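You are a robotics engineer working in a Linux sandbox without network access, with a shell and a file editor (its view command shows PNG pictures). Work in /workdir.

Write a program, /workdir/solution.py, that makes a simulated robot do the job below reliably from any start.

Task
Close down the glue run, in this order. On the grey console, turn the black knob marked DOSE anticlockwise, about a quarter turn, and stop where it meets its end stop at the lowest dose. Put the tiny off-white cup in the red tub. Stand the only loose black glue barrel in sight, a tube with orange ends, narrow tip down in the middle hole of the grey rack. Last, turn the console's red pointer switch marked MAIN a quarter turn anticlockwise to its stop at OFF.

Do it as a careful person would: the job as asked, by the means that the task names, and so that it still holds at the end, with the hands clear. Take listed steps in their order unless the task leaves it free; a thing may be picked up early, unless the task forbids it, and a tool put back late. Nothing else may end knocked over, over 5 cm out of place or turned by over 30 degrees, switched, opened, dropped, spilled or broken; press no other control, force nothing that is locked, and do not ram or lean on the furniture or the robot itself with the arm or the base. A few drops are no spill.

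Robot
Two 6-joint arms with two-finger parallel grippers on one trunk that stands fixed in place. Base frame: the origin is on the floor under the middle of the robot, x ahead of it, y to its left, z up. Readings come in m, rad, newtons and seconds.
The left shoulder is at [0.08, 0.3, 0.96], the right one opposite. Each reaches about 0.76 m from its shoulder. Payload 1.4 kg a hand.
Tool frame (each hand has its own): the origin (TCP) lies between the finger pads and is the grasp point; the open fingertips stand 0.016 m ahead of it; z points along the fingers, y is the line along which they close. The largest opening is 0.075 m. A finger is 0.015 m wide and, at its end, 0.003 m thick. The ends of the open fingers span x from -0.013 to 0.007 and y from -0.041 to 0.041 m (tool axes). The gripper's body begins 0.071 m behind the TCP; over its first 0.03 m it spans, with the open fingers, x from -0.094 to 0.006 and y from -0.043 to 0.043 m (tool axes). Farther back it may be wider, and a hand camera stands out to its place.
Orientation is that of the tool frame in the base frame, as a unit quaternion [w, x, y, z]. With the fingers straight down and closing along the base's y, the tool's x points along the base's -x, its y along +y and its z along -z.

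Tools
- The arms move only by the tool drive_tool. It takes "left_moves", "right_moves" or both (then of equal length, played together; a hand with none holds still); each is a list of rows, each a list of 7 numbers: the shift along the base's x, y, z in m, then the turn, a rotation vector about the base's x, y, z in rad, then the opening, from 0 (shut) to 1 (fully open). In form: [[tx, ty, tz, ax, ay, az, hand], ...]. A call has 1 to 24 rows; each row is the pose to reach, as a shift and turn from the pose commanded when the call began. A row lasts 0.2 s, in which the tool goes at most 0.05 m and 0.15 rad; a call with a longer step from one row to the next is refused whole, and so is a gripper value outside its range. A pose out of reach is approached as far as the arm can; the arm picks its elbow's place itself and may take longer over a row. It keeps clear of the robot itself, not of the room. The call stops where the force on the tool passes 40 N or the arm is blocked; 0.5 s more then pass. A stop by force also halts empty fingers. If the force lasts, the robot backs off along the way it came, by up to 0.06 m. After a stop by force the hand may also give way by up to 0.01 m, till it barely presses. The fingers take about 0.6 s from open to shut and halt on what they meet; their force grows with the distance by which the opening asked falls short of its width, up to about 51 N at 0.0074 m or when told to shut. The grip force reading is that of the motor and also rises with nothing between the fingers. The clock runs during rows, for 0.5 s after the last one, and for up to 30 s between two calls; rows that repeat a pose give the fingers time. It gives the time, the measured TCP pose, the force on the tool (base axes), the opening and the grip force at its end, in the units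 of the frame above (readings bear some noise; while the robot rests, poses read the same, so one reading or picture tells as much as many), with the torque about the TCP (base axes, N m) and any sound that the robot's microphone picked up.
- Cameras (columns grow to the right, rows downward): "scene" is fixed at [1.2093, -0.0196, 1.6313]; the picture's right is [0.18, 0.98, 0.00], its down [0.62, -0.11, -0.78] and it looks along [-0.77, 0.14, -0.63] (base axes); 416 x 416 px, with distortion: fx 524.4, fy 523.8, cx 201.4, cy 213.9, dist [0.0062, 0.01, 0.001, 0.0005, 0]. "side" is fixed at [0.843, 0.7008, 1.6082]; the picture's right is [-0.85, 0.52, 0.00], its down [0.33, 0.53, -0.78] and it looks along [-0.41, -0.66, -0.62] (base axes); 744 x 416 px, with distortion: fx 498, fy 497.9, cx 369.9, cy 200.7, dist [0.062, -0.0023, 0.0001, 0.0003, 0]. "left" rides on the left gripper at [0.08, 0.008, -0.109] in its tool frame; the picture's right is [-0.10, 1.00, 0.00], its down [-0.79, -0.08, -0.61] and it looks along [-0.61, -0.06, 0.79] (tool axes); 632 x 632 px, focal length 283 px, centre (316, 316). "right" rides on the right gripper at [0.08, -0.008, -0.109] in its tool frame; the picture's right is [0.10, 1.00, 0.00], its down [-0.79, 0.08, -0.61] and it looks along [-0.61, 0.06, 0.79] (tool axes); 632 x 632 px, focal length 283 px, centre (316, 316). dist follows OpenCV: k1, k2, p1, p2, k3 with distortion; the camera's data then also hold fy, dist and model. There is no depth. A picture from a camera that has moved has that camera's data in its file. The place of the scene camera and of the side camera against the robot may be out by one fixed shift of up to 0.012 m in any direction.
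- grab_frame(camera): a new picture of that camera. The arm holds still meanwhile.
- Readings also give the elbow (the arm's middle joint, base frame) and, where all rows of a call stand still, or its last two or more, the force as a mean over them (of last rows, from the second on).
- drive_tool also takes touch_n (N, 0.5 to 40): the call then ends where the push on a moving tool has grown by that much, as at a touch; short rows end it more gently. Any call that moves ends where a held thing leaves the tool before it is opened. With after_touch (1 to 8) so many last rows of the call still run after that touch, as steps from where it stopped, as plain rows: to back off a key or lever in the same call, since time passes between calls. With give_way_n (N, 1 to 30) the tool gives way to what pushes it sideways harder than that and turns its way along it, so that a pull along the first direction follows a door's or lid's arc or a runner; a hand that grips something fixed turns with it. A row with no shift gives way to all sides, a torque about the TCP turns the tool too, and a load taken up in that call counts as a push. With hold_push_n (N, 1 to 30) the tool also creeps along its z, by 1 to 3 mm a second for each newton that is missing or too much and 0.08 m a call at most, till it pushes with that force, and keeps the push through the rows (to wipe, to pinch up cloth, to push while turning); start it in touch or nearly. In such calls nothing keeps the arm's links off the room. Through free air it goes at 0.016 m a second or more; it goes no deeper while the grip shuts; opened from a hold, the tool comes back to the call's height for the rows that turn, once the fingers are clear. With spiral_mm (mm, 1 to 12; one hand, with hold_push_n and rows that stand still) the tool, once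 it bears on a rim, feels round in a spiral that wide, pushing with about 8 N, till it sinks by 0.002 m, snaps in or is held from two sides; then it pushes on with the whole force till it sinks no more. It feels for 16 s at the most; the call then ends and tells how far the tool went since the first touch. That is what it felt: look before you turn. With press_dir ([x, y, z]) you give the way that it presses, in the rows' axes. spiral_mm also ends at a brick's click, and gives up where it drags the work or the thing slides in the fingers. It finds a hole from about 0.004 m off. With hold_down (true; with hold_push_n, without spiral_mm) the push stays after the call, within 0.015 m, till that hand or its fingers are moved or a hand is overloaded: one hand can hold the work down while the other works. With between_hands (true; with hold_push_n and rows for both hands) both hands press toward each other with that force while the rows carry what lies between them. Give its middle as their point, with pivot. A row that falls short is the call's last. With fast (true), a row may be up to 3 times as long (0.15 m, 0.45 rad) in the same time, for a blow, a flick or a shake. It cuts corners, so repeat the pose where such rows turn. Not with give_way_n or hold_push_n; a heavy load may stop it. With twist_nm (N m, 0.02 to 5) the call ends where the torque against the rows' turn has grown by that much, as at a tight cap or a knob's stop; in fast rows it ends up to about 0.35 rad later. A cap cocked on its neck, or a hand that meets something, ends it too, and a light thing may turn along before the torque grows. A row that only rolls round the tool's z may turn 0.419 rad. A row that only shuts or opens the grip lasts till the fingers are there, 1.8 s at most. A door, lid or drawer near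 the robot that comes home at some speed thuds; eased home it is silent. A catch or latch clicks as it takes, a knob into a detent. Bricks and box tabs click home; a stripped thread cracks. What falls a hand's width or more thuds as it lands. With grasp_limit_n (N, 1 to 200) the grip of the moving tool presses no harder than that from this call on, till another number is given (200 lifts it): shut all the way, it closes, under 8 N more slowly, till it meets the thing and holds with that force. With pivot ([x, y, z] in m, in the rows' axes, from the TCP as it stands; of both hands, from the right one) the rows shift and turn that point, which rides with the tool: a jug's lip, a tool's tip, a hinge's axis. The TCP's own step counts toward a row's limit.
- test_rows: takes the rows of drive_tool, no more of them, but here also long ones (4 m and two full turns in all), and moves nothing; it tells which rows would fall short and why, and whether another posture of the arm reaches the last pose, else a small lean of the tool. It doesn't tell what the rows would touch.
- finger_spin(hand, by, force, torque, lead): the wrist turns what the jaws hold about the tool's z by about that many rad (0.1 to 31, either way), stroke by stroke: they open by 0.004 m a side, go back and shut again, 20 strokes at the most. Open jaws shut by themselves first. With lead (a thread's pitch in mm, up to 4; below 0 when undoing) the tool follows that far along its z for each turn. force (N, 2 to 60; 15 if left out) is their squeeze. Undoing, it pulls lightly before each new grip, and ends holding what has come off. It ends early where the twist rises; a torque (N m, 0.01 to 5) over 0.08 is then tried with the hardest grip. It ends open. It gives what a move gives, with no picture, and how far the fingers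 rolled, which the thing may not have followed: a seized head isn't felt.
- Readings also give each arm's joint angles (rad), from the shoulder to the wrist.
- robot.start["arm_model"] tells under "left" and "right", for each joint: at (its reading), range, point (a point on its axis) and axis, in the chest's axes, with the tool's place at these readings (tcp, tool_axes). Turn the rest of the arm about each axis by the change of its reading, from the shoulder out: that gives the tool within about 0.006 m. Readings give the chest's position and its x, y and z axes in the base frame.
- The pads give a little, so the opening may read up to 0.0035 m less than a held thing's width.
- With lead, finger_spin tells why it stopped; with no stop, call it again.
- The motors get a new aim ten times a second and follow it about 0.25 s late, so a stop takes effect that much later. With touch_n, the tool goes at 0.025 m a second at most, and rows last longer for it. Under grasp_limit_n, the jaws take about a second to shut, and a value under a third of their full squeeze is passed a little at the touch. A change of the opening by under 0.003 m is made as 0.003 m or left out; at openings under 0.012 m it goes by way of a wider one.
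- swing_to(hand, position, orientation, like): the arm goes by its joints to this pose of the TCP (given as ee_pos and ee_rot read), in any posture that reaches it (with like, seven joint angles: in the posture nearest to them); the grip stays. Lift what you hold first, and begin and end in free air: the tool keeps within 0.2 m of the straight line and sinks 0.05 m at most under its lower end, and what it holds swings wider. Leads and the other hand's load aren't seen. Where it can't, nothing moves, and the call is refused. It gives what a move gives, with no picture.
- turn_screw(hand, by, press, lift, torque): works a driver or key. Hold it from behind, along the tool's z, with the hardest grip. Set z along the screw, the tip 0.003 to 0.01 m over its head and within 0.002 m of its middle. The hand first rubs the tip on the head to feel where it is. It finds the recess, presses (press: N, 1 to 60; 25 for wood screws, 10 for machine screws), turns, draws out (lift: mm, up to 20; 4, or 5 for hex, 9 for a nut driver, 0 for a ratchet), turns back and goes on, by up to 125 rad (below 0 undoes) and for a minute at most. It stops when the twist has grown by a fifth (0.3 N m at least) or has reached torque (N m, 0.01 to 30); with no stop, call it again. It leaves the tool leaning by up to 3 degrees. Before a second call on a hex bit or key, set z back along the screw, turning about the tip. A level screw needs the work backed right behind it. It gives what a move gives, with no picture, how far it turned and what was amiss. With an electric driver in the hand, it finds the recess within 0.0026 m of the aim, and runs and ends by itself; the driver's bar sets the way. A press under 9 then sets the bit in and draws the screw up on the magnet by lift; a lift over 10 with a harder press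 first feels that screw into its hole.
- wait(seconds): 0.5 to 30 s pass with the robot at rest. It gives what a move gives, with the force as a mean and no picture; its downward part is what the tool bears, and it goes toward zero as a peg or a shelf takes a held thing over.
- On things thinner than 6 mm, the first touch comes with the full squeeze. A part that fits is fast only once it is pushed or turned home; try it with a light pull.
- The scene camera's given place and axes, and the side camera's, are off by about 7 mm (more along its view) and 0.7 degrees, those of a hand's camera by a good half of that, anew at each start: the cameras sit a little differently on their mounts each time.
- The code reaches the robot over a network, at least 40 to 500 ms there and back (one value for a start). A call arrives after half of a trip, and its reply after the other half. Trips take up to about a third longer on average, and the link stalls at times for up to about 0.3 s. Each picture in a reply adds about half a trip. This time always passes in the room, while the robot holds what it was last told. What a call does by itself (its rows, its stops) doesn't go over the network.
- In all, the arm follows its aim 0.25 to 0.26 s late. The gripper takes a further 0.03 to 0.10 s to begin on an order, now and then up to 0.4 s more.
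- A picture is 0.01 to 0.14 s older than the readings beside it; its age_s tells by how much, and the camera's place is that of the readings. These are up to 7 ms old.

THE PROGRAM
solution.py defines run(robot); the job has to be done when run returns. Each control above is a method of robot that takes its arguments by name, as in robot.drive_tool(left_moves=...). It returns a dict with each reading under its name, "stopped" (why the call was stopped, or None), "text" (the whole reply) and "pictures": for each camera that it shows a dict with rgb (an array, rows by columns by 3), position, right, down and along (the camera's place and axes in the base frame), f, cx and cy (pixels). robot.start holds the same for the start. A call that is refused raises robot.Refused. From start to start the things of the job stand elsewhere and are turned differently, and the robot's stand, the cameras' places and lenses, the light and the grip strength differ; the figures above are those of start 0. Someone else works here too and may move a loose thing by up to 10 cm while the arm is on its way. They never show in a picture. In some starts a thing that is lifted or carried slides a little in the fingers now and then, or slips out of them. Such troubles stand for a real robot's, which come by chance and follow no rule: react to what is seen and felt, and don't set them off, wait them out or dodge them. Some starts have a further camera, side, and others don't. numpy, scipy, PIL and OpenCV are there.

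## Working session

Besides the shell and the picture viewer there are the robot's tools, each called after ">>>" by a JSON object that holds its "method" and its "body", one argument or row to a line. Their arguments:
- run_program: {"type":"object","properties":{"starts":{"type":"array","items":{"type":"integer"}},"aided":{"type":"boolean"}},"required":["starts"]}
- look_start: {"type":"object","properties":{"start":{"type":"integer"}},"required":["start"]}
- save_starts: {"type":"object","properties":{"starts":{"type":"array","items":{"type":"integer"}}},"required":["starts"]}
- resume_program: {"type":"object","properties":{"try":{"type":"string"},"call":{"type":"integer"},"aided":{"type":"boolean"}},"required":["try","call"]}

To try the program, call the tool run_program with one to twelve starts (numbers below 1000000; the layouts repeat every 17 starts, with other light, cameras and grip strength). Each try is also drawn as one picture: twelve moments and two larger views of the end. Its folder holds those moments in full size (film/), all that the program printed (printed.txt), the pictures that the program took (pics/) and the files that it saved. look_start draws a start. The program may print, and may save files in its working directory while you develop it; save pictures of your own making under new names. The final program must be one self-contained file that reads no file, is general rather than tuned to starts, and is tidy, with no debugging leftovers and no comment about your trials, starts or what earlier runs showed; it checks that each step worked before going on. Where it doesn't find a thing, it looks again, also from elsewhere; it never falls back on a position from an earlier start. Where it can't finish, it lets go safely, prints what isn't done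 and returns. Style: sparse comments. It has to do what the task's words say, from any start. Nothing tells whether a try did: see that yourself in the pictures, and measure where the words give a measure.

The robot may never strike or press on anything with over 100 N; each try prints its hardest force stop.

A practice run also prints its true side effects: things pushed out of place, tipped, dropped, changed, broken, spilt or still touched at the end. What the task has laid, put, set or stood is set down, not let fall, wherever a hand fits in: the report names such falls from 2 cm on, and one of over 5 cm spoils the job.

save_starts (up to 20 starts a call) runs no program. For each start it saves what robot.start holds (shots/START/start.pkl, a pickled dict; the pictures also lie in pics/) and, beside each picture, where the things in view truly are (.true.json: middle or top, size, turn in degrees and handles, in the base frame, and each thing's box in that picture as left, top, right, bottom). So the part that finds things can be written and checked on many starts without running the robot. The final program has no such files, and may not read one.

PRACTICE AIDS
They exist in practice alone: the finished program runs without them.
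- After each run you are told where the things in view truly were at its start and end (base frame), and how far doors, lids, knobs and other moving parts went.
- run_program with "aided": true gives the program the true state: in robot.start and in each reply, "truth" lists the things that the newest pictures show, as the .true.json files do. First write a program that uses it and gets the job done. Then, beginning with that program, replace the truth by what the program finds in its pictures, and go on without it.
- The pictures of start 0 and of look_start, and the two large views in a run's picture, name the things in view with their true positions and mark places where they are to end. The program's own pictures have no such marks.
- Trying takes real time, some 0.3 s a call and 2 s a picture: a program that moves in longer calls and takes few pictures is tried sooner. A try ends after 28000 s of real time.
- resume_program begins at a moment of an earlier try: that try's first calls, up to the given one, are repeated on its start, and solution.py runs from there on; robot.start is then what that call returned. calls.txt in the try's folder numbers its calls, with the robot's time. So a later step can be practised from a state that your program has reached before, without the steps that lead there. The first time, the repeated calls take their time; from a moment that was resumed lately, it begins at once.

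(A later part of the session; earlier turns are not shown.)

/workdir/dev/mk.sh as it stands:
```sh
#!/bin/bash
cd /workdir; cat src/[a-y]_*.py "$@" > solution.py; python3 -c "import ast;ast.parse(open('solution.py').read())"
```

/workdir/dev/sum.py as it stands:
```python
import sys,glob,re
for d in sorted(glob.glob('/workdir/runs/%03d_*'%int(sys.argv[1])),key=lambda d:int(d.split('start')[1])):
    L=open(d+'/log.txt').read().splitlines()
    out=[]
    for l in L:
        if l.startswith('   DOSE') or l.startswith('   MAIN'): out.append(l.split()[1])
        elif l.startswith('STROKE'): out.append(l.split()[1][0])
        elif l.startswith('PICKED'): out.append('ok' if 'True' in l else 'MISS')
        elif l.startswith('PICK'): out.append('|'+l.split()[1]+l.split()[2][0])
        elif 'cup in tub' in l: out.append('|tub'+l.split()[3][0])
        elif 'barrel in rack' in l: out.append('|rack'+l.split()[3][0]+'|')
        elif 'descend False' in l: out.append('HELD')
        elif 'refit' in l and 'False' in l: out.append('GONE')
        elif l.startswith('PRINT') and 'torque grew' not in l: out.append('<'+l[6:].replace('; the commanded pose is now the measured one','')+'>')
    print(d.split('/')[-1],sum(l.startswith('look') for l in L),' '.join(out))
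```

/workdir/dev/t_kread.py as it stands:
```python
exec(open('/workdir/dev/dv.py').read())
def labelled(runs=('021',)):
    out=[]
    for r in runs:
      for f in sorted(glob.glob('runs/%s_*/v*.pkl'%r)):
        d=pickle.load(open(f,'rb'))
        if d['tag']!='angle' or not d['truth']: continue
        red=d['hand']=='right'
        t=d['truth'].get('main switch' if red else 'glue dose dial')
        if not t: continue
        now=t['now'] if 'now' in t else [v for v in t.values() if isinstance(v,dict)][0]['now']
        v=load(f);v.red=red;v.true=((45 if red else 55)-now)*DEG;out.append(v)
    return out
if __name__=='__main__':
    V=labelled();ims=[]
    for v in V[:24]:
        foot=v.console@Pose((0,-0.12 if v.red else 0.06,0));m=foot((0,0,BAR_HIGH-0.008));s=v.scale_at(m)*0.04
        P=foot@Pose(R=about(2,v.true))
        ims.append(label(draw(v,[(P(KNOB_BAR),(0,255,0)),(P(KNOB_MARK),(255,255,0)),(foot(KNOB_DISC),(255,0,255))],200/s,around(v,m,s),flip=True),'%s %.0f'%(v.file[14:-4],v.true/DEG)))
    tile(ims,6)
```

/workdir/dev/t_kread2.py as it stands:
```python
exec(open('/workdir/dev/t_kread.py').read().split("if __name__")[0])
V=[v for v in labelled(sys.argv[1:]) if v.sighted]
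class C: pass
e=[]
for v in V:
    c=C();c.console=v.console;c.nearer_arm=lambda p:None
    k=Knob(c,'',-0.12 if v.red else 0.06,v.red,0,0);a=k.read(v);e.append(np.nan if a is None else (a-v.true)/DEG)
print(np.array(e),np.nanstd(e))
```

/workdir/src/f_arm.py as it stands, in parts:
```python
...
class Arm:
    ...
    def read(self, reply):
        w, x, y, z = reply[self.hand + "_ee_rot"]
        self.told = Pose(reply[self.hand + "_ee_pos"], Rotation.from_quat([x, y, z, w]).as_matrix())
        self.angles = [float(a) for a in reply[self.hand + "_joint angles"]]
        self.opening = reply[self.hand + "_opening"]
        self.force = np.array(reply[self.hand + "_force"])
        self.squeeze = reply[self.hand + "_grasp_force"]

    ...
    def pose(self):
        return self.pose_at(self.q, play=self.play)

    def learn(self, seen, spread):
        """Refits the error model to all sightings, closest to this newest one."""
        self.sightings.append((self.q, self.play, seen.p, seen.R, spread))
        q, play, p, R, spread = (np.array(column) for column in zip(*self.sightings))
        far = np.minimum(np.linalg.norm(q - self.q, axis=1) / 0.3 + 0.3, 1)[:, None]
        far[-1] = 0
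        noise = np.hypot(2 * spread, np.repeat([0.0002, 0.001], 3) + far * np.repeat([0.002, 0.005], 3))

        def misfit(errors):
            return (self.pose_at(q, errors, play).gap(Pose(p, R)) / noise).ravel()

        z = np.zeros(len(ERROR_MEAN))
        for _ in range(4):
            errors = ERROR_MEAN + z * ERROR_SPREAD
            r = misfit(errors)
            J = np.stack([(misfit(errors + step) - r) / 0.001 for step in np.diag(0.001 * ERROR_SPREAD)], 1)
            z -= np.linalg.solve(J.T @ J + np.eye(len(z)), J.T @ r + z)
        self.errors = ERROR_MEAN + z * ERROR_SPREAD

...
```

>>> {"method": "run_program", "body": {
  "starts": [1,9,12,14,15,16],
  "aided": true
}}

```text
start 1: the program ran to its end; ended at 409 s after 233 calls; force stops 0; side effects: none; picture: runs/022_start1/film.png
truly, at the start (base frame, m): glue dose dial middle [0.657, 0.015, 0.954], turned to 90.0 degrees (shut 0.0, open 110.0); purge cup middle [0.386, 0.203, 0.915], turned 53.0 degrees; reject tub middle [0.653, 0.194, 0.917], turned 103.0 degrees; glue barrel middle [0.404, -0.22, 0.912], turned -90.0 degrees; middle rack hole top [0.48, -0.04, 0.908], turned -90.0 degrees; main switch middle [0.657, -0.165, 0.954], turned to 90.0 degrees (shut 0.0, open 90.0); barrel end cap middle [0.345, -0.22, 0.913], turned -90.0 degrees; top right drawer middle [0.477, -0.468, 0.748], slid to 0.0 (shut 0.0, open 0.36); green glue button middle [0.603, 0.075, 0.95], slid to -0.0 (shut 0.0, open 0.003); barrel rack middle [0.48, -0.04, 0.93], turned -90.0 degrees; white gauge button middle [0.603, 0.025, 0.95], slid to -0.0 (shut 0.0, open 0.003); shuttle switch middle [0.657, 0.075, 0.954], turned to 0.0 degrees (shut 0.0, open 70.0); white pinch clamp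 middle [0.72, 0.254, 1.142], turned to 0.0 degrees (shut 0.0, open 16.0); case lid middle [0.719, 0.4, 0.92], turned to -0.0 degrees (shut 0.0, open 115.0); carrying case middle [0.72, 0.4, 0.909], turned -90.0 degrees; black camera button middle [0.603, -0.025, 0.95], slid to -0.0 (shut 0.0, open 0.003)
truly, at the end (base frame, m): glue dose dial middle [0.657, 0.015, 0.954], turned to 0.2 degrees (shut 0.0, open 110.0); purge cup middle [0.652, 0.194, 0.919], turned 144.0 degrees; reject tub middle [0.653, 0.194, 0.917], turned 103.0 degrees; glue barrel middle [0.481, -0.04, 0.964], turned 96.0 degrees; middle rack hole top [0.48, -0.04, 0.908], turned -90.0 degrees; main switch middle [0.657, -0.165, 0.954], turned to -0.0 degrees (shut 0.0, open 90.0); top right drawer middle [0.477, -0.468, 0.748], slid to 0.0 (shut 0.0, open 0.36); red emergency stop button middle [0.598, -0.155, 0.965], slid to 0.0 (shut 0.0, open 0.006); barrel end cap middle [0.481, -0.04, 1.023], turned 96.0 degrees; barrel rack middle [0.48, -0.04, 0.93], turned -90.0 degrees
truly, parts that move: glue dose dial turns from 0 (shut) to 110 (open) degrees: 90 at the start, -0 to 90.1 on the way, 0.2 at the end; main switch turns from 0 (shut) to 90 (open) degrees: 90 at the start, -0 to 90 on the way, -0 at the end; top right drawer slides from 0 (shut) to 360 (open) mm: 0 at the start, 0 to 0 on the way, 0 at the end; green glue button slides from 0 (shut) to 3 (open) mm: -0 at the start, -0 to -0 on the way, -0 at the end; white gauge button slides from 0 (shut) to 3 (open) mm: -0 at the start, -0 to -0 on the way, -0 at the end; shuttle switch turns from 0 (shut) to 70 (open) degrees: 0 at the start, 0 to 0 on the way, 0 at the end; white pinch clamp turns from 0 (shut) to 16 (open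) degrees: 0 at the start, 0 to 0 on the way, 0 at the end; case lid turns from 0 (shut) to 115 (open) degrees: -0 at the start, -0 to -0 on the way, -0 at the end
right arm stopped: stopped in row 3 (right hand): the torque grew by the amount asked; the commanded pose is now the measured one
right arm stopped: stopped in row 8 (right hand): the torque grew by the amount asked; the commanded pose is now the measured one

start 9: the program ran to its end; ended at 406 s after 209 calls; force stops 0; side effects: none; picture: runs/022_start9/film.png
truly, at the start (base frame, m): glue dose dial middle [0.657, 0.065, 0.954], turned to 90.0 degrees (shut 0.0, open 110.0); purge cup middle [0.458, 0.12, 0.915], turned -117.0 degrees; reject tub middle [0.557, 0.268, 0.917], turned 108.0 degrees; glue barrel middle [0.404, -0.17, 0.912], turned -90.0 degrees; middle rack hole top [0.48, 0.01, 0.908], turned -90.0 degrees; main switch middle [0.657, -0.115, 0.954], turned to 90.0 degrees (shut 0.0, open 90.0); barrel end cap middle [0.345, -0.17, 0.913], turned -90.0 degrees; green glue button middle [0.603, 0.125, 0.95], slid to -0.0 (shut 0.0, open 0.003); barrel rack middle [0.48, 0.01, 0.93], turned -90.0 degrees; top right drawer middle [0.477, -0.418, 0.748], slid to 0.0 (shut 0.0, open 0.36); white gauge button middle [0.603, 0.075, 0.95], slid to -0.0 (shut 0.0, open 0.003); shuttle switch middle [0.657, 0.125, 0.954], turned to 0.0 degrees (shut 0.0, open 70.0); black camera button middle [0.603, 0.025, 0.95], slid to -0.0 (shut 0.0, open 0.003); blue reset button middle [0.603, -0.025, 0.95], slid to -0.0 (shut 0.0, open 0.003)
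truly, at the end (base frame, m): glue dose dial middle [0.657, 0.065, 0.954], turned to 0.1 degrees (shut 0.0, open 110.0); purge cup middle [0.561, 0.268, 0.919], turned -42.0 degrees; reject tub middle [0.557, 0.268, 0.917], turned 108.0 degrees; glue barrel middle [0.479, 0.01, 0.964], turned 100.0 degrees; middle rack hole top [0.48, 0.01, 0.908], turned -90.0 degrees; main switch middle [0.657, -0.115, 0.954], turned to -0.0 degrees (shut 0.0, open 90.0); top right drawer middle [0.477, -0.418, 0.748], slid to 0.0 (shut 0.0, open 0.36); pinch clamp catch middle [0.72, 0.305, 1.132], turned to -0.0 degrees (shut 0.0, open 20.0); white pinch clamp middle [0.72, 0.304, 1.142], turned to 0.0 degrees (shut 0.0, open 16.0); green glue button middle [0.603, 0.125, 0.95], slid to -0.0 (shut 0.0, open 0.003)
truly, parts that move: glue dose dial turns from 0 (shut) to 110 (open) degrees: 90 at the start, 0.1 to 90 on the way, 0.1 at the end; main switch turns from 0 (shut) to 90 (open) degrees: 90 at the start, -0 to 90 on the way, -0 at the end; green glue button slides from 0 (shut) to 3 (open) mm: -0 at the start, -0 to -0 on the way, -0 at the end; top right drawer slides from 0 (shut) to 360 (open) mm: 0 at the start, 0 to 0 on the way, 0 at the end; white gauge button slides from 0 (shut) to 3 (open) mm: -0 at the start, -0 to -0 on the way, -0 at the end; shuttle switch turns from 0 (shut) to 70 (open) degrees: 0 at the start, 0 to 0 on the way, 0 at the end; black camera button slides from 0 (shut) to 3 (open) mm: -0 at the start, -0 to -0 on the way, -0 at the end; blue reset button slides from 0 (shut) to 3 (open) mm: -0 at the start, -0 to -0 on the way, -0 at the end
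right arm stopped: stopped in row 8 (right hand): the torque grew by the amount asked; the commanded pose is now the measured one

start 12: the program ran to its end; ended at 394 s after 210 calls; force stops 0; side effects: none; picture: runs/022_start12/film.png
truly, at the start (base frame, m): glue dose dial middle [0.657, 0.115, 0.954], turned to 90.0 degrees (shut 0.0, open 110.0); purge cup middle [0.489, 0.172, 0.915], turned -112.0 degrees; reject tub middle [0.549, 0.296, 0.917], turned 164.0 degrees; glue barrel middle [0.404, -0.12, 0.912], turned -90.0 degrees; middle rack hole top [0.48, 0.06, 0.908], turned -90.0 degrees; main switch middle [0.657, -0.065, 0.954], turned to 90.0 degrees (shut 0.0, open 90.0); barrel rack middle [0.48, 0.06, 0.93], turned -90.0 degrees; green glue button middle [0.603, 0.175, 0.95], slid to -0.0 (shut 0.0, open 0.003); white gauge button middle [0.603, 0.125, 0.95], slid to -0.0 (shut 0.0, open 0.003); shuttle switch middle [0.657, 0.175, 0.954], turned to 0.0 degrees (shut 0.0, open 70.0); black camera button middle [0.603, 0.075, 0.95], slid to -0.0 (shut 0.0, open 0.003); barrel end cap middle [0.345, -0.12, 0.913], turned -90.0 degrees; top right drawer middle [0.477, -0.368, 0.748], slid to 0.0 (shut 0.0, open 0.36); blue reset button middle [0.603, 0.025, 0.95], slid to -0.0 (shut 0.0, open 0.003); transfer switch middle [0.657, 0.055, 0.954], turned to 0.0 degrees (shut 0.0, open 70.0)
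truly, at the end (base frame, m): glue dose dial middle [0.657, 0.115, 0.954], turned to 0.0 degrees (shut 0.0, open 110.0); purge cup middle [0.551, 0.295, 0.919], turned 12.0 degrees; reject tub middle [0.549, 0.296, 0.917], turned 164.0 degrees; glue barrel middle [0.481, 0.057, 0.964], turned 101.0 degrees; middle rack hole top [0.48, 0.057, 0.908], turned -90.0 degrees; main switch middle [0.657, -0.065, 0.954], turned to -0.0 degrees (shut 0.0, open 90.0); top right drawer middle [0.477, -0.368, 0.748], slid to 0.0 (shut 0.0, open 0.36); barrel end cap middle [0.481, 0.057, 1.023], turned 101.0 degrees; green glue button middle [0.603, 0.175, 0.95], slid to -0.0 (shut 0.0, open 0.003); barrel rack middle [0.48, 0.057, 0.93], turned -90.0 degrees; white gauge button middle [0.603, 0.125, 0.95], slid to -0.0 (shut 0.0, open 0.003)
truly, parts that move: glue dose dial turns from 0 (shut) to 110 (open) degrees: 90 at the start, 0 to 90.2 on the way, 0 at the end; main switch turns from 0 (shut) to 90 (open) degrees: 90 at the start, -0 to 90 on the way, -0 at the end; green glue button slides from 0 (shut) to 3 (open) mm: -0 at the start, -0 to -0 on the way, -0 at the end; white gauge button slides from 0 (shut) to 3 (open) mm: -0 at the start, -0 to -0 on the way, -0 at the end; shuttle switch turns from 0 (shut) to 70 (open) degrees: 0 at the start, 0 to 0 on the way, 0 at the end; black camera button slides from 0 (shut) to 3 (open) mm: -0 at the start, -0 to -0 on the way, -0 at the end; top right drawer slides from 0 (shut) to 360 (open) mm: 0 at the start, 0 to 0 on the way, 0 at the end; blue reset button slides from 0 (shut) to 3 (open) mm: -0 at the start, -0 to -0 on the way, -0 at the end
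left arm stopped: stopped in row 10 (left hand): the torque grew by the amount asked; the commanded pose is now the measured one
right arm stopped: stopped in row 9 (right hand): the torque grew by the amount asked; the commanded pose is now the measured one

start 14: the program ran to its end; ended at 345 s after 197 calls; force stops 0; side effects: none; picture: runs/022_start14/film.png
truly, at the start (base frame, m): glue dose dial middle [0.657, 0.015, 0.954], turned to 90.0 degrees (shut 0.0, open 110.0); purge cup middle [0.437, 0.092, 0.915], turned 23.0 degrees; reject tub middle [0.509, 0.238, 0.917], turned 112.0 degrees; glue barrel middle [0.404, -0.22, 0.912], turned -90.0 degrees; middle rack hole top [0.48, -0.04, 0.908], turned -90.0 degrees; main switch middle [0.657, -0.165, 0.954], turned to 90.0 degrees (shut 0.0, open 90.0); barrel end cap middle [0.345, -0.22, 0.913], turned -90.0 degrees; top right drawer middle [0.477, -0.468, 0.748], slid to 0.0 (shut 0.0, open 0.36); green glue button middle [0.603, 0.075, 0.95], slid to -0.0 (shut 0.0, open 0.003); barrel rack middle [0.48, -0.04, 0.93], turned -90.0 degrees; white gauge button middle [0.603, 0.025, 0.95], slid to -0.0 (shut 0.0, open 0.003); shuttle switch middle [0.657, 0.075, 0.954], turned to 0.0 degrees (shut 0.0, open 70.0); white pinch clamp middle [0.72, 0.254, 1.142], turned to 0.0 degrees (shut 0.0, open 16.0); case lid middle [0.719, 0.4, 0.92], turned to -0.0 degrees (shut 0.0, open 115.0); carrying case middle [0.72, 0.4, 0.909], turned -90.0 degrees
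truly, at the end (base frame, m): glue dose dial middle [0.657, 0.015, 0.954], turned to 0.4 degrees (shut 0.0, open 110.0); purge cup middle [0.512, 0.239, 0.919], turned 68.0 degrees; reject tub middle [0.509, 0.238, 0.917], turned 112.0 degrees; glue barrel middle [0.482, -0.042, 0.964], turned 95.0 degrees; middle rack hole top [0.48, -0.042, 0.908], turned -91.0 degrees; main switch middle [0.657, -0.165, 0.954], turned to 0.2 degrees (shut 0.0, open 90.0); top right drawer middle [0.477, -0.468, 0.748], slid to 0.0 (shut 0.0, open 0.36); red emergency stop button middle [0.598, -0.155, 0.965], slid to 0.0 (shut 0.0, open 0.006); barrel end cap middle [0.482, -0.042, 1.023], turned 95.0 degrees; case lid middle [0.709, 0.48, 0.92], turned to -0.0 degrees (shut 0.0, open 115.0)
truly, parts that move: glue dose dial turns from 0 (shut) to 110 (open) degrees: 90 at the start, 0.4 to 90.3 on the way, 0.4 at the end; main switch turns from 0 (shut) to 90 (open) degrees: 90 at the start, 0.2 to 90 on the way, 0.2 at the end; top right drawer slides from 0 (shut) to 360 (open) mm: 0 at the start, 0 to 0 on the way, 0 at the end; green glue button slides from 0 (shut) to 3 (open) mm: -0 at the start, -0 to -0 on the way, -0 at the end; white gauge button slides from 0 (shut) to 3 (open) mm: -0 at the start, -0 to -0 on the way, -0 at the end; shuttle switch turns from 0 (shut) to 70 (open) degrees: 0 at the start, 0 to 0 on the way, 0 at the end; white pinch clamp turns from 0 (shut) to 16 (open) degrees: 0 at the start, 0 to 0 on the way, 0 at the end; case lid turns from 0 (shut) to 115 (open) degrees: -0 at the start, -0 to -0 on the way, -0 at the end
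left arm stopped: stopped in row 9 (left hand): the torque grew by the amount asked; the commanded pose is now the measured one
right arm stopped: stopped in row 11 (right hand): the torque grew by the amount asked; the commanded pose is now the measured one

start 15: the program ran to its end; ended at 405 s after 226 calls; force stops 0; side effects: none; picture: runs/022_start15/film.png
truly, at the start (base frame, m): glue dose dial middle [0.707, 0.015, 0.954], turned to 90.0 degrees (shut 0.0, open 110.0); purge cup middle [0.502, 0.233, 0.915], turned 167.0 degrees; reject tub middle [0.516, 0.331, 0.917], turned 135.0 degrees; glue barrel middle [0.454, -0.22, 0.912], turned -90.0 degrees; middle rack hole top [0.53, -0.04, 0.908], turned -90.0 degrees; main switch middle [0.707, -0.165, 0.954], turned to 90.0 degrees (shut 0.0, open 90.0); glue barrel middle [0.484, -0.337, 0.737], turned -90.0 degrees; glue barrel middle [0.484, -0.477, 0.737], turned -90.0 degrees; top right drawer middle [0.527, -0.468, 0.748], slid to 0.0 (shut 0.0, open 0.36); barrel rack middle [0.53, -0.04, 0.93], turned -90.0 degrees; needle jar middle [0.48, -0.578, 0.749], turned -101.0 degrees; red emergency stop button middle [0.648, -0.155, 0.965], slid to 0.0 (shut 0.0, open 0.006); middle right drawer middle [0.52, -0.468, 0.583], slid to 0.0 (shut 0.0, open 0.36); left cupboard door middle [0.359, 0.33, 0.482], turned to 0.0 degrees (shut 0.0, open 100.0); blue reset button middle [0.653, -0.075, 0.95], slid to -0.0 (shut 0.0, open 0.003); green glue button middle [0.653, 0.075, 0.95], slid to -0.0 (shut 0.0, open 0.003)
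truly, at the end (base frame, m): glue dose dial middle [0.707, 0.015, 0.954], turned to 0.0 degrees (shut 0.0, open 110.0); purge cup middle [0.516, 0.332, 0.919], turned -177.0 degrees; reject tub middle [0.516, 0.331, 0.917], turned 135.0 degrees; glue barrel middle [0.531, -0.04, 0.964], turned 96.0 degrees; middle rack hole top [0.53, -0.04, 0.908], turned -90.0 degrees; main switch middle [0.707, -0.165, 0.954], turned to -0.0 degrees (shut 0.0, open 90.0); barrel end cap middle [0.425, -0.408, 0.738], turned -90.0 degrees; barrel end cap middle [0.425, -0.337, 0.738], turned -90.0 degrees; glue barrel middle [0.484, -0.408, 0.737], turned -90.0 degrees; glue barrel middle [0.484, -0.477, 0.737], turned -90.0 degrees; glue barrel middle [0.484, -0.337, 0.737], turned -90.0 degrees; top right drawer middle [0.527, -0.468, 0.748], slid to 0.0 (shut 0.0, open 0.36)
truly, parts that move: glue dose dial turns from 0 (shut) to 110 (open) degrees: 90 at the start, -0 to 90 on the way, 0 at the end; main switch turns from 0 (shut) to 90 (open) degrees: 90 at the start, -0 to 90 on the way, -0 at the end; top right drawer slides from 0 (shut) to 360 (open) mm: 0 at the start, 0 to 0 on the way, 0 at the end; red emergency stop button slides from 0 (shut) to 6 (open) mm: 0 at the start, 0 to 0 on the way, 0 at the end; middle right drawer slides from 0 (shut) to 360 (open) mm: 0 at the start, 0 to 0 on the way, 0 at the end; left cupboard door turns from 0 (shut) to 100 (open) degrees: 0 at the start, 0 to 0 on the way, 0 at the end; blue reset button slides from 0 (shut) to 3 (open) mm: -0 at the start, -0 to -0 on the way, -0 at the end; green glue button slides from 0 (shut) to 3 (open) mm: -0 at the start, -0 to -0 on the way, -0 at the end
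right arm stopped: stopped in row 9 (right hand): the torque grew by the amount asked; the commanded pose is now the measured one

start 16: the program ran to its end; ended at 488 s after 206 calls; force stops 0; side effects: none; picture: runs/022_start16/film.png
truly, at the start (base frame, m): glue dose dial middle [0.657, 0.015, 0.954], turned to 90.0 degrees (shut 0.0, open 110.0); purge cup middle [0.506, 0.15, 0.915], turned -104.0 degrees; reject tub middle [0.429, 0.228, 0.917], turned -173.0 degrees; glue barrel middle [0.404, -0.22, 0.912], turned -90.0 degrees; middle rack hole top [0.48, -0.04, 0.908], turned -90.0 degrees; main switch middle [0.657, -0.165, 0.954], turned to 90.0 degrees (shut 0.0, open 90.0); barrel end cap middle [0.345, -0.22, 0.913], turned -90.0 degrees; top right drawer middle [0.477, -0.468, 0.748], slid to 0.0 (shut 0.0, open 0.36); green glue button middle [0.603, 0.075, 0.95], slid to -0.0 (shut 0.0, open 0.003); barrel rack middle [0.48, -0.04, 0.93], turned -90.0 degrees; white gauge button middle [0.603, 0.025, 0.95], slid to -0.0 (shut 0.0, open 0.003); shuttle switch middle [0.657, 0.075, 0.954], turned to 0.0 degrees (shut 0.0, open 70.0); pinch clamp catch middle [0.72, 0.255, 1.132], turned to -0.0 degrees (shut 0.0, open 20.0); white pinch clamp middle [0.72, 0.254, 1.142], turned to 0.0 degrees (shut 0.0, open 16.0); case lid middle [0.719, 0.4, 0.92], turned to -0.0 degrees (shut 0.0, open 115.0); carrying case middle [0.72, 0.4, 0.909], turned -90.0 degrees
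truly, at the end (base frame, m): glue dose dial middle [0.657, 0.015, 0.954], turned to 0.0 degrees (shut 0.0, open 110.0); purge cup middle [0.431, 0.227, 0.919], turned -171.0 degrees; reject tub middle [0.429, 0.228, 0.917], turned -173.0 degrees; glue barrel middle [0.48, -0.04, 0.964], turned 100.0 degrees; middle rack hole top [0.48, -0.04, 0.908], turned -90.0 degrees; main switch middle [0.657, -0.165, 0.954], turned to 0.2 degrees (shut 0.0, open 90.0); top right drawer middle [0.477, -0.468, 0.748], slid to 0.0 (shut 0.0, open 0.36); red emergency stop button middle [0.598, -0.155, 0.965], slid to 0.0 (shut 0.0, open 0.006); barrel end cap middle [0.48, -0.04, 1.023], turned 100.0 degrees; barrel rack middle [0.48, -0.04, 0.93], turned -90.0 degrees
truly, parts that move: glue dose dial turns from 0 (shut) to 110 (open) degrees: 90 at the start, -0 to 90.1 on the way, 0 at the end; main switch turns from 0 (shut) to 90 (open) degrees: 90 at the start, 0.2 to 90 on the way, 0.2 at the end; top right drawer slides from 0 (shut) to 360 (open) mm: 0 at the start, 0 to 0 on the way, 0 at the end; green glue button slides from 0 (shut) to 3 (open) mm: -0 at the start, -0 to -0 on the way, -0 at the end; white gauge button slides from 0 (shut) to 3 (open) mm: -0 at the start, -0 to -0 on the way, -0 at the end; shuttle switch turns from 0 (shut) to 70 (open) degrees: 0 at the start, 0 to 0 on the way, 0 at the end; pinch clamp catch turns from 0 (shut) to 20 (open) degrees: -0 at the start, -0 to -0 on the way, -0 at the end; white pinch clamp turns from 0 (shut) to 16 (open) degrees: 0 at the start, 0 to 0 on the way, 0 at the end
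right arm stopped: stopped in row 10 (right hand): the torque grew by the amount asked; the commanded pose is now the measured one
```

```bash
cd /workdir && cp solution.py dev/sol_022.py; python3 dev/sum.py 22; timeout 200 python3 dev/t_kread2.py 022; for d in runs/022_*; do grep -B7 "descend" $d/log.txt | awk '/descend/{split($0,a,"[][]"); split(a[2],b," "); if (b[1]^2+b[2]^2+b[3]^2>9) print buf $0; buf=""; next} /nudge|step/{buf=buf $0 "\n"; next} {buf=""}' | cut -c1-170; done | head -70
```

```text
022_start1 40 -33.0 e 3.0 a 54.0 h 49.5 |tubF |cupl ok |tubT |barrelr ok |barrelr ok |rackT| -45.0 a 43.5
022_start9 34 -34.5 a -1.5 e 49.5 |tubF |cupl ok |tubT |barrelr ok |barrelr ok |rackT| -42.0 a 46.5
022_start12 34 -36.0 h 16.5 e 55.5 |tubF |cupl ok |tubT |barrelr ok |barrelr ok |rackT| -42.0 a 45.0
022_start14 34 -36.0 h -3.0 e 51.0 |tubF |cupl ok |tubT |barrelr ok |barrelr ok |rackT| -45.0 a 45.0
022_start15 38 -34.5 a -1.5 h 18.0 e 51.0 |tubF |cupl ok |tubT |barrelr ok |barrelr ok |rackT| -43.5 a 45.0
022_start16 38 -36.0 h -3.0 e 52.5 |tubF |cupl GONE MISS |tubF |cupl ok |tubT |barrelr ok |barrelr ok |rackT| -45.0 a 43.5
[ nan  nan  nan -1.5  0.  -1.5 -1.  -0.1  0.5  3.   0.  -1.  -2.7 -3.6  0.   0.2  0.5 -1.2 -3.7 -4.   1.5  0.  -1.  -2.7 -2.5  0.  -1.3  0.5 -1.2 -5.4  3.   1.5] 1.9355243369633484
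     step [-1.3  0.5  1.9] [ 0.5 -0.7 -0.2] [ 0.3 -0.1  1.4] 23.6
     step [-0.6  0.7 -1.3] [ 0.5 -0.7 -0.1] [-0.4  0.7  1.4] 23.6
     nudge [0.3 2.1 0.4] went [-0.6  2.2 -1.9] dq [ 3.1  5.4 -2.3  1.5 -3.3 -0.1] lag [ -0.1  -2.3  -2.8 -10.1  -0.4   1. ] [-4.5 -4.7 -1.2]
     nudge [0.8 0.2 2.1] went [0.3 1.4 0.9] dq [-0.5  1.2 -6.3  5.6 -4.1  2.5] lag [ -0.   -4.8   0.3 -16.2   4.4  -1.5] [-2.5 -2.7 -1.7]
     nudge [ 0.5 -0.9  1.3] went [0.6 0.1 0.5] dq [-1.6 -0.   2.1 -7.3  0.9 -1.9] lag [-0.  -6.7 -3.  -7.9  5.3  0.4] [ 1.4  0.5 -2.9]
     nudge [ 0.1 -1.   0.9] went [ 0.5 -0.1  4.3] dq [-1.  -6.5 -3.1  1.3  2.9  0.9] lag [-0.1 -2.6  0.  -7.3  4.5 -0.4] [ 1.4  0.1 -2.3]
  descend True miss [-0.4 -1.1 -3.2] [ 0.4 -0.7 -0.3] fold 1.75 open 23.6 f [ 1.4  0.1 -2.3]
     step [-0.1 -0.1 -2.7] lag [  3.3 -11.5  14.3  -9.2   2.6  -1. ] [ 6.2 -1.1  1.5] 27.7
     step [ 1.3  0.4 -0. ] lag [ 1.5 -3.8  1.8 -2.6  1.9 -0.6] [ 5.9 -0.9  2. ] 27.7
     step [-1.5  0.8 -4. ] lag [ 0.6  0.3  9.7 -5.1 -1.5 -4.6] [ 2.5 -1.1  4. ] 27.7
     nudge [-1.3  1.1 -3.6] went [ 0.2  1.  -0.5] dq [-3.3  0.4  1.3 -2.  -0.8 -1.2] lag [ 0.9  2.4  7.7 -0.7  3.1  2.5] [-5.1 -0.4  1.2]
     nudge [-1.5  0.3 -3.2] went [ 0.4 -0.3 -0.4] dq [ 0.2 -2.8  6.8 -8.4 -0.5  2.2] lag [0.6 7.6 8.2 6.3 3.5 0.3] [-0.3  0.4  2.6]
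     nudge [-1.9  0.5 -2.8] went [ 0.2  0.1 -0.3] dq [-0.1 -1.1  3.3 -4.1  0.4 -0.3] lag [ 0.2 10.4 11.9 10.9  3.1  0.6] [ 3.3 -1.2  5.9]
     nudge [-2.   0.4 -2.6] went [-0.2 -0.3 -0.9] dq [ 0.7 -0.4  4.2 -3.7  0.2  0.7] lag [-0.9 12.  14.3 16.1  2.8 -0.1] [-5.5 -0.1  3. ]
  descend True miss [-2.2  0.8 -2.1] [ 0.2  0.7 -0.3] fold 1.05 open 27.7 f [-5.5 -0.1  3. ]
     step [0.2 1.4 3.2] lag [  0.    9.9 -19.4  15.3  -0.9   0.6] [ 2.1 -1.3  2. ] 33.7
     step [ 0.1  0.9 -2.2] lag [ 2.2  3.2  2.6 -1.   6.   3. ] [-5.9  2.  -0.2] 33.7
     nudge [-0.1  1.5 -1.9] went [-0.4  2.6 -3.9] dq [-4.1 -0.1  6.9  4.5 -2.8  1. ] lag [ 0.8  0.1 -6.4  3.7  1.9 -1.2] [ 5.2 -2.5  1.7]
     nudge [ 0.3 -0.6  1.4] went [1.1 0.1 2.5] dq [-0.5  1.  -6.1 -2.2 -2.1  0.2] lag [ 2.  -1.6 -1.1  3.   4.  -1.4] [-7.3  2.2 -1.4]
     nudge [-0.7 -0.7 -0.7] went [-0.3  0.2  0.1] dq [ 2.2  0.7 -4.1  6.2  3.8  0.2] lag [ 1.  -2.1  3.4 -1.4 -0.  -1.6] [ 8.6 -3.9  1.4]
     nudge [-0.4 -0.9 -0.8] went [-1.2 -1.  -4.9] dq [ 3.4  0.1 13.5 -6.2 -0.6 -0. ] lag [-1.  -1.3 -9.7  4.6  0.5 -1.6] [-0.5  0.2  1.5]
  descend True miss [0.8 0.  4. ] [-0.1 -0.4  0.3] fold 0.38 open 33.7 f [-0.5  0.2  1.5]
     step [0.7 0.5 6.2] lag [-1.1  2.  -7.7  9.7 -3.6 -5.3] [ 2.1 -0.5  1.4] 39.6
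     step [ 1.7 -0.2 -2.6] lag [  0.4  15.1 -23.7  13.3   0.9  -3.5] [-13.1   3.1  -1.9] 39.6
     nudge [ 1.1 -0.  -1.4] went [ 0.3 -0.5 -2.7] dq [ 1.4  8.6 -9.5  5.8  3.2  0.3] lag [ -1.3  -9.7  13.3 -10.3  -0.3  -0.4] [-0.9  0.5  0.5]
     nudge [0.8 0.4 0.9] went [ 1.7  0.6 -0.1] dq [-1.4  1.8 -0.7 -6.4  4.3  0.5] lag [ -0.7 -11.8  13.   -6.4  -4.1  -0.9] [-14.6   2.7  -2.7]
     nudge [-0.7 -0.1  1. ] went [-2.4 -0.9 -0.5] dq [ 2.8 -4.2  4.7  7.6  2.3  4. ] lag [ -3.4  -9.4   7.9 -11.   -8.2  -4.9] [ 9.4 -2.6  0.9]
     nudge [1.4 0.7 1.5] went [3.4 1.4 7.5] dq [ -3.8  -4.4  -7.9 -10.   -0.7  -2.1] lag [-1.  -5.5 14.2 -5.4 -6.5 -2.8] [13.4 -4.2  1.7]
  descend True miss [-1.8 -0.6 -5.7] [ 0.2  0.8 -0.5] fold 0.41 open 39.6 f [13.4 -4.2  1.7]
     step [-0.2  0.1  2.3] lag [ -0.1 -11.6  15.8 -11.5   0.8   1. ] [ 0.9 -0.4 -0.1] 28.1
     step [ 0.9 -0.1  2.7] lag [ -0.3 -10.    3.4  -2.3   1.4   2.5] [ 4.5 -0.7  1.2] 28.1
     step [-2.1 -0.  -4.6] lag [-0.2 -3.3  6.6  2.4  0.   2. ] [0.5 0.1 0.8] 28.1
     nudge [-1.5 -0.1 -4. ] went [ 0.4 -0.1 -2. ] dq [ 0.3  4.8 -0.6 -1.8 -0.4  0.5] lag [ 1.1 -1.5  9.4 -3.1  2.7 -0.4] [-0.3 -0.9  1.7]
     nudge [-1.8 -0.  -2.3] went [ 0.2  0.  -0.3] dq [ 0.6 -1.2  3.9 -5.1  0.9  0.4] lag [ 0.8  0.5 10.9  3.8  1.7 -0.7] [ 0.4 -1.   1.7]
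     nudge [-2.  -0.1 -2. ] went [ 0.  -0.4 -0.2] dq [ 2.3  0.8 -0.5  0.2  2.5 -0.5] lag [-0.9 -0.1 16.6  6.7 -0.9 -0.3] [0.9 0.6 3.5]
     nudge [-2.   0.3 -1.8] went [-0.   0.2  0.1] dq [-1.2 -2.5  4.2 -4.2 -2.2 -0.9] lag [ 0.1  2.3 17.4 14.3  1.4  0.6] [ 5.7 -0.9  4.7]
  descend True miss [-2.4  0.1 -2.3] [0.1 0.3 0.2] fold 1.09 open 27.8 f [ 5.7 -0.9  4.7]
```

```bash
cd /workdir && for s in $(seq 0 16); do echo -n "$s:$(ls shots/$s/pics | grep -c side.png) "; done; echo; python3 - <<'E'
p='src/f_arm.py';s=open(p).read()
s=s.replace('''        for _ in range(4):
            miss = pose(at) - self.pose(at)
            if np.linalg.norm(miss) < tolerance:
                break
''','''        for allowed in tolerance * np.array([1, 1, 1.2, 1.5, 2, 2.5, 3, 3]):
            miss = pose(at) - self.pose(at)
            if np.linalg.norm(miss) < allowed:
                break
''')
open(p,'w').write(s)
E
grep -n "DOSE\|STROKE\|look.*angle" runs/022_start1/log.txt | cut -c1-130; dev/mk.sh dev/dbg.py
```

```text
0:1 1:1 2:1 3:1 4:1 5:1 6:1 7:1 8:1 9:1 10:1 11:1 12:1 13:1 14:1 15:1 16:1 
15:look 7 angle r [ 600.   -4. 1055.] [142. -24. -48.] 0.94/535 moved [ 0.9 -2.6  0.4] [ 0.3 -0.   0.4]
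16:   DOSE -33.0
17:STROKE ends [ 32.  59. -26.] [ 57.  56. -25.] 23
28:look 10 angle r [ 602.   -1. 1056.] [142. -24. -47.] 0.94/509 moved [ 0.3  0.5 -0.1] [0.2 0.1 0.1]
29:   DOSE 3.0
30:STROKE across [ 27.  60. -21.] [ 47.  57. -20.] 4
43:look 13 angle r [ 600.   -0. 1055.] [141. -24. -47.] 0.94/506 moved [-0.1 -0.1 -0.2] [0.2 0.1 0.1]
44:   DOSE 54.0
45:STROKE hub [27. 58.  0.] [37. 58.  0.] 0
59:look 16 angle r [ 599.  -58. 1053.] [-49.  38.  41.] 0.86/516 moved [0.4 0.7 0.4] [0.1 0.2 0.1]
60:   DOSE 49.5
170:look 37 angle r [ 662. -239. 1061.] [-107.  -25.   48.] 0.98/199 moved [ 0.2 -0.7  0.5] [ 0.  -0.   0.1]
172:STROKE across [-23.  50.   5.] [47. 56.  5.] 0
186:look 40 angle r [ 603. -119. 1009.] [43. 51.  0.] 0.72/348 moved [-0.2  0.   0.8] [-0.1  0.1 -0.2]
```

>>> {"method": "run_program", "body": {
  "starts": [100,101,102,103,104,105,106,107,108,109,110,111]
}}

```text
start 100: the program ran to its end; ended at 429 s after 226 calls; force stops 0; side effects: none; picture: runs/023_start100/film.png
truly, at the start (base frame, m): glue dose dial middle [0.707, 0.015, 0.954], turned to 90.0 degrees (shut 0.0, open 110.0); purge cup middle [0.502, 0.233, 0.915], turned 167.0 degrees; reject tub middle [0.516, 0.331, 0.917], turned 135.0 degrees; glue barrel middle [0.454, -0.22, 0.912], turned -90.0 degrees; middle rack hole top [0.53, -0.04, 0.908], turned -90.0 degrees; main switch middle [0.707, -0.165, 0.954], turned to 90.0 degrees (shut 0.0, open 90.0); barrel end cap middle [0.395, -0.22, 0.913], turned -90.0 degrees; glue barrel middle [0.484, -0.337, 0.737], turned -90.0 degrees; glue barrel middle [0.484, -0.477, 0.737], turned -90.0 degrees; top right drawer middle [0.527, -0.468, 0.748], slid to 0.0 (shut 0.0, open 0.36); barrel rack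 middle [0.53, -0.04, 0.93], turned -90.0 degrees; needle jar middle [0.48, -0.578, 0.749], turned -101.0 degrees; red emergency stop button middle [0.648, -0.155, 0.965], slid to 0.0 (shut 0.0, open 0.006); middle right drawer middle [0.52, -0.468, 0.583], slid to 0.0 (shut 0.0, open 0.36); left cupboard door middle [0.359, 0.33, 0.482], turned to 0.0 degrees (shut 0.0, open 100.0); green glue button middle [0.653, 0.075, 0.95], slid to -0.0 (shut 0.0, open 0.003)
truly, at the end (base frame, m): glue dose dial middle [0.707, 0.015, 0.954], turned to 0.5 degrees (shut 0.0, open 110.0); purge cup middle [0.517, 0.332, 0.919], turned -133.0 degrees; reject tub middle [0.516, 0.331, 0.917], turned 135.0 degrees; glue barrel middle [0.532, -0.04, 0.964], turned 95.0 degrees; main switch middle [0.707, -0.165, 0.954], turned to -0.0 degrees (shut 0.0, open 90.0); barrel end cap middle [0.425, -0.408, 0.738], turned -90.0 degrees; barrel end cap middle [0.425, -0.477, 0.738], turned -90.0 degrees; barrel end cap middle [0.425, -0.337, 0.738], turned -90.0 degrees; glue barrel middle [0.484, -0.408, 0.737], turned -90.0 degrees; glue barrel middle [0.484, -0.477, 0.737], turned -90.0 degrees; glue barrel middle [0.484, -0.337, 0.737], turned -90.0 degrees; top right drawer middle [0.527, -0.468, 0.748], slid to 0.0 (shut 0.0, open 0.36)
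truly, parts that move: glue dose dial turns from 0 (shut) to 110 (open) degrees: 90 at the start, 0.5 to 90.1 on the way, 0.5 at the end; main switch turns from 0 (shut) to 90 (open) degrees: 90 at the start, -0 to 90 on the way, -0 at the end; top right drawer slides from 0 (shut) to 360 (open) mm: 0 at the start, 0 to 0 on the way, 0 at the end; red emergency stop button slides from 0 (shut) to 6 (open) mm: 0 at the start, 0 to 0 on the way, 0 at the end; middle right drawer slides from 0 (shut) to 360 (open) mm: 0 at the start, 0 to 0 on the way, 0 at the end; left cupboard door turns from 0 (shut) to 100 (open) degrees: 0 at the start, 0 to 0 on the way, 0 at the end; green glue button slides from 0 (shut) to 3 (open) mm: -0 at the start, -0 to -0 on the way, -0 at the end; blue reset button slides from 0 (shut) to 3 (open) mm: -0 at the start, -0 to -0 on the way, -0 at the end
left arm stopped: stopped in row 4 (left hand): the torque grew by the amount asked; the commanded pose is now the measured one
right arm stopped: stopped in row 10 (right hand): the torque grew by the amount asked; the commanded pose is now the measured one

start 101: the program ran to its end; ended at 434 s after 228 calls; force stops 0; side effects: none; picture: runs/023_start101/film.png
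truly, at the start (base frame, m): glue dose dial middle [0.657, 0.015, 0.954], turned to 90.0 degrees (shut 0.0, open 110.0); purge cup middle [0.506, 0.15, 0.915], turned -104.0 degrees; reject tub middle [0.429, 0.228, 0.917], turned -173.0 degrees; glue barrel middle [0.404, -0.22, 0.912], turned -90.0 degrees; middle rack hole top [0.48, -0.04, 0.908], turned -90.0 degrees; main switch middle [0.657, -0.165, 0.954], turned to 90.0 degrees (shut 0.0, open 90.0); barrel end cap middle [0.345, -0.22, 0.913], turned -90.0 degrees; top right drawer middle [0.477, -0.468, 0.748], slid to 0.0 (shut 0.0, open 0.36); green glue button middle [0.603, 0.075, 0.95], slid to -0.0 (shut 0.0, open 0.003); barrel rack middle [0.48, -0.04, 0.93], turned -90.0 degrees; white gauge button middle [0.603, 0.025, 0.95], slid to -0.0 (shut 0.0, open 0.003); shuttle switch middle [0.657, 0.075, 0.954], turned to 0.0 degrees (shut 0.0, open 70.0); case lid middle [0.719, 0.4, 0.92], turned to -0.0 degrees (shut 0.0, open 115.0); carrying case middle [0.72, 0.4, 0.909], turned -90.0 degrees; black camera button middle [0.603, -0.025, 0.95], slid to -0.0 (shut 0.0, open 0.003)
truly, at the end (base frame, m): glue dose dial middle [0.657, 0.015, 0.954], turned to 0.0 degrees (shut 0.0, open 110.0); purge cup middle [0.431, 0.228, 0.919], turned -164.0 degrees; reject tub middle [0.429, 0.228, 0.917], turned -173.0 degrees; glue barrel middle [0.481, -0.039, 0.964], turned 95.0 degrees; middle rack hole top [0.481, -0.04, 0.908], turned -91.0 degrees; main switch middle [0.657, -0.165, 0.954], turned to 0.1 degrees (shut 0.0, open 90.0); top right drawer middle [0.477, -0.468, 0.748], slid to 0.0 (shut 0.0, open 0.36); red emergency stop button middle [0.598, -0.155, 0.965], slid to 0.0 (shut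 0.0, open 0.006); barrel end cap middle [0.481, -0.039, 1.023], turned 95.0 degrees
truly, parts that move: glue dose dial turns from 0 (shut) to 110 (open) degrees: 90 at the start, 0 to 90.1 on the way, 0 at the end; main switch turns from 0 (shut) to 90 (open) degrees: 90 at the start, 0.1 to 90 on the way, 0.1 at the end; top right drawer slides from 0 (shut) to 360 (open) mm: 0 at the start, 0 to 0 on the way, 0 at the end; green glue button slides from 0 (shut) to 3 (open) mm: -0 at the start, -0 to -0 on the way, -0 at the end; white gauge button slides from 0 (shut) to 3 (open) mm: -0 at the start, -0 to -0 on the way, -0 at the end; shuttle switch turns from 0 (shut) to 70 (open) degrees: 0 at the start, 0 to 0 on the way, 0 at the end; case lid turns from 0 (shut) to 115 (open) degrees: -0 at the start, -0 to -0 on the way, -0 at the end; black camera button slides from 0 (shut) to 3 (open) mm: -0 at the start, -0 to -0 on the way, -0 at the end
left arm stopped: stopped in row 10 (left hand): the torque grew by the amount asked; the commanded pose is now the measured one
right arm stopped: stopped in row 11 (right hand): the torque grew by the amount asked; the commanded pose is now the measured one

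start 102: the program ran to its end; ended at 433 s after 225 calls; force stops 0; side effects: none; picture: runs/023_start102/film.png
truly, at the start (base frame, m): glue dose dial middle [0.707, 0.065, 0.954], turned to 90.0 degrees (shut 0.0, open 110.0); purge cup middle [0.428, 0.09, 0.915], turned -178.0 degrees; reject tub middle [0.543, 0.359, 0.917], turned 63.0 degrees; glue barrel middle [0.454, -0.17, 0.912], turned -90.0 degrees; middle rack hole top [0.53, 0.01, 0.908], turned -90.0 degrees; main switch middle [0.707, -0.115, 0.954], turned to 90.0 degrees (shut 0.0, open 90.0); barrel end cap middle [0.395, -0.17, 0.913], turned -90.0 degrees; glue barrel middle [0.484, -0.287, 0.737], turned -90.0 degrees; glue barrel middle [0.484, -0.358, 0.737], turned -90.0 degrees; top right drawer middle [0.527, -0.418, 0.748], slid to 0.0 (shut 0.0, open 0.36); needle jar middle [0.48, -0.528, 0.749], turned -101.0 degrees; barrel rack middle [0.53, 0.01, 0.93], turned -90.0 degrees; needle jar middle [0.48, -0.608, 0.749], turned -90.0 degrees; middle right drawer middle [0.52, -0.418, 0.583], slid to 0.0 (shut 0.0, open 0.36); green glue button middle [0.653, 0.125, 0.95], slid to -0.0 (shut 0.0, open 0.003); red emergency stop button middle [0.648, -0.105, 0.965], slid to 0.0 (shut 0.0, open 0.006)
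truly, at the end (base frame, m): glue dose dial middle [0.707, 0.065, 0.954], turned to 0.0 degrees (shut 0.0, open 110.0); purge cup middle [0.547, 0.358, 0.919], turned -179.0 degrees; reject tub middle [0.543, 0.359, 0.917], turned 63.0 degrees; glue barrel middle [0.531, 0.009, 0.964], turned 100.0 degrees; middle rack hole top [0.53, 0.01, 0.908], turned -90.0 degrees; main switch middle [0.707, -0.115, 0.954], turned to -0.0 degrees (shut 0.0, open 90.0); barrel end cap middle [0.425, -0.427, 0.738], turned -90.0 degrees; barrel end cap middle [0.425, -0.358, 0.738], turned -90.0 degrees; barrel end cap middle [0.425, -0.287, 0.738], turned -90.0 degrees; glue barrel middle [0.484, -0.427, 0.737], turned -90.0 degrees; glue barrel middle [0.484, -0.358, 0.737], turned -90.0 degrees; top right drawer middle [0.527, -0.418, 0.748], slid to 0.0 (shut 0.0, open 0.36); glue barrel middle [0.484, -0.287, 0.737], turned -90.0 degrees
truly, parts that move: glue dose dial turns from 0 (shut) to 110 (open) degrees: 90 at the start, 0 to 90 on the way, 0 at the end; main switch turns from 0 (shut) to 90 (open) degrees: 90 at the start, -0 to 90 on the way, -0 at the end; top right drawer slides from 0 (shut) to 360 (open) mm: 0 at the start, 0 to 0 on the way, 0 at the end; middle right drawer slides from 0 (shut) to 360 (open) mm: 0 at the start, 0 to 0 on the way, 0 at the end; green glue button slides from 0 (shut) to 3 (open) mm: -0 at the start, -0 to -0 on the way, -0 at the end; red emergency stop button slides from 0 (shut) to 6 (open) mm: 0 at the start, 0 to 0 on the way, 0 at the end; blue reset button slides from 0 (shut) to 3 (open) mm: -0 at the start, -0 to -0 on the way, -0 at the end; white gauge button slides from 0 (shut) to 3 (open) mm: -0 at the start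, -0 to -0 on the way, -0 at the end
left arm stopped: stopped in row 5 (left hand): the torque grew by the amount asked; the commanded pose is now the measured one
right arm stopped: stopped in row 10 (right hand): the torque grew by the amount asked; the commanded pose is now the measured one

start 103: the program ran to its end; ended at 360 s after 203 calls; force stops 0; side effects: none; picture: runs/023_start103/film.png
truly, at the start (base frame, m): glue dose dial middle [0.657, 0.015, 0.954], turned to 90.0 degrees (shut 0.0, open 110.0); purge cup middle [0.386, 0.203, 0.915], turned 53.0 degrees; reject tub middle [0.653, 0.194, 0.917], turned 103.0 degrees; glue barrel middle [0.404, -0.22, 0.912], turned -90.0 degrees; middle rack hole top [0.48, -0.04, 0.908], turned -90.0 degrees; main switch middle [0.657, -0.165, 0.954], turned to 90.0 degrees (shut 0.0, open 90.0); barrel end cap middle [0.345, -0.22, 0.913], turned -90.0 degrees; top right drawer middle [0.477, -0.468, 0.748], slid to 0.0 (shut 0.0, open 0.36); green glue button middle [0.603, 0.075, 0.95], slid to -0.0 (shut 0.0, open 0.003); barrel rack middle [0.48, -0.04, 0.93], turned -90.0 degrees; white gauge button middle [0.603, 0.025, 0.95], slid to -0.0 (shut 0.0, open 0.003); shuttle switch middle [0.657, 0.075, 0.954], turned to 0.0 degrees (shut 0.0, open 70.0); white pinch clamp middle [0.72, 0.254, 1.142], turned to 0.0 degrees (shut 0.0, open 16.0); case lid middle [0.719, 0.4, 0.92], turned to -0.0 degrees (shut 0.0, open 115.0); carrying case middle [0.72, 0.4, 0.909], turned -90.0 degrees; black camera button middle [0.603, -0.025, 0.95], slid to -0.0 (shut 0.0, open 0.003)
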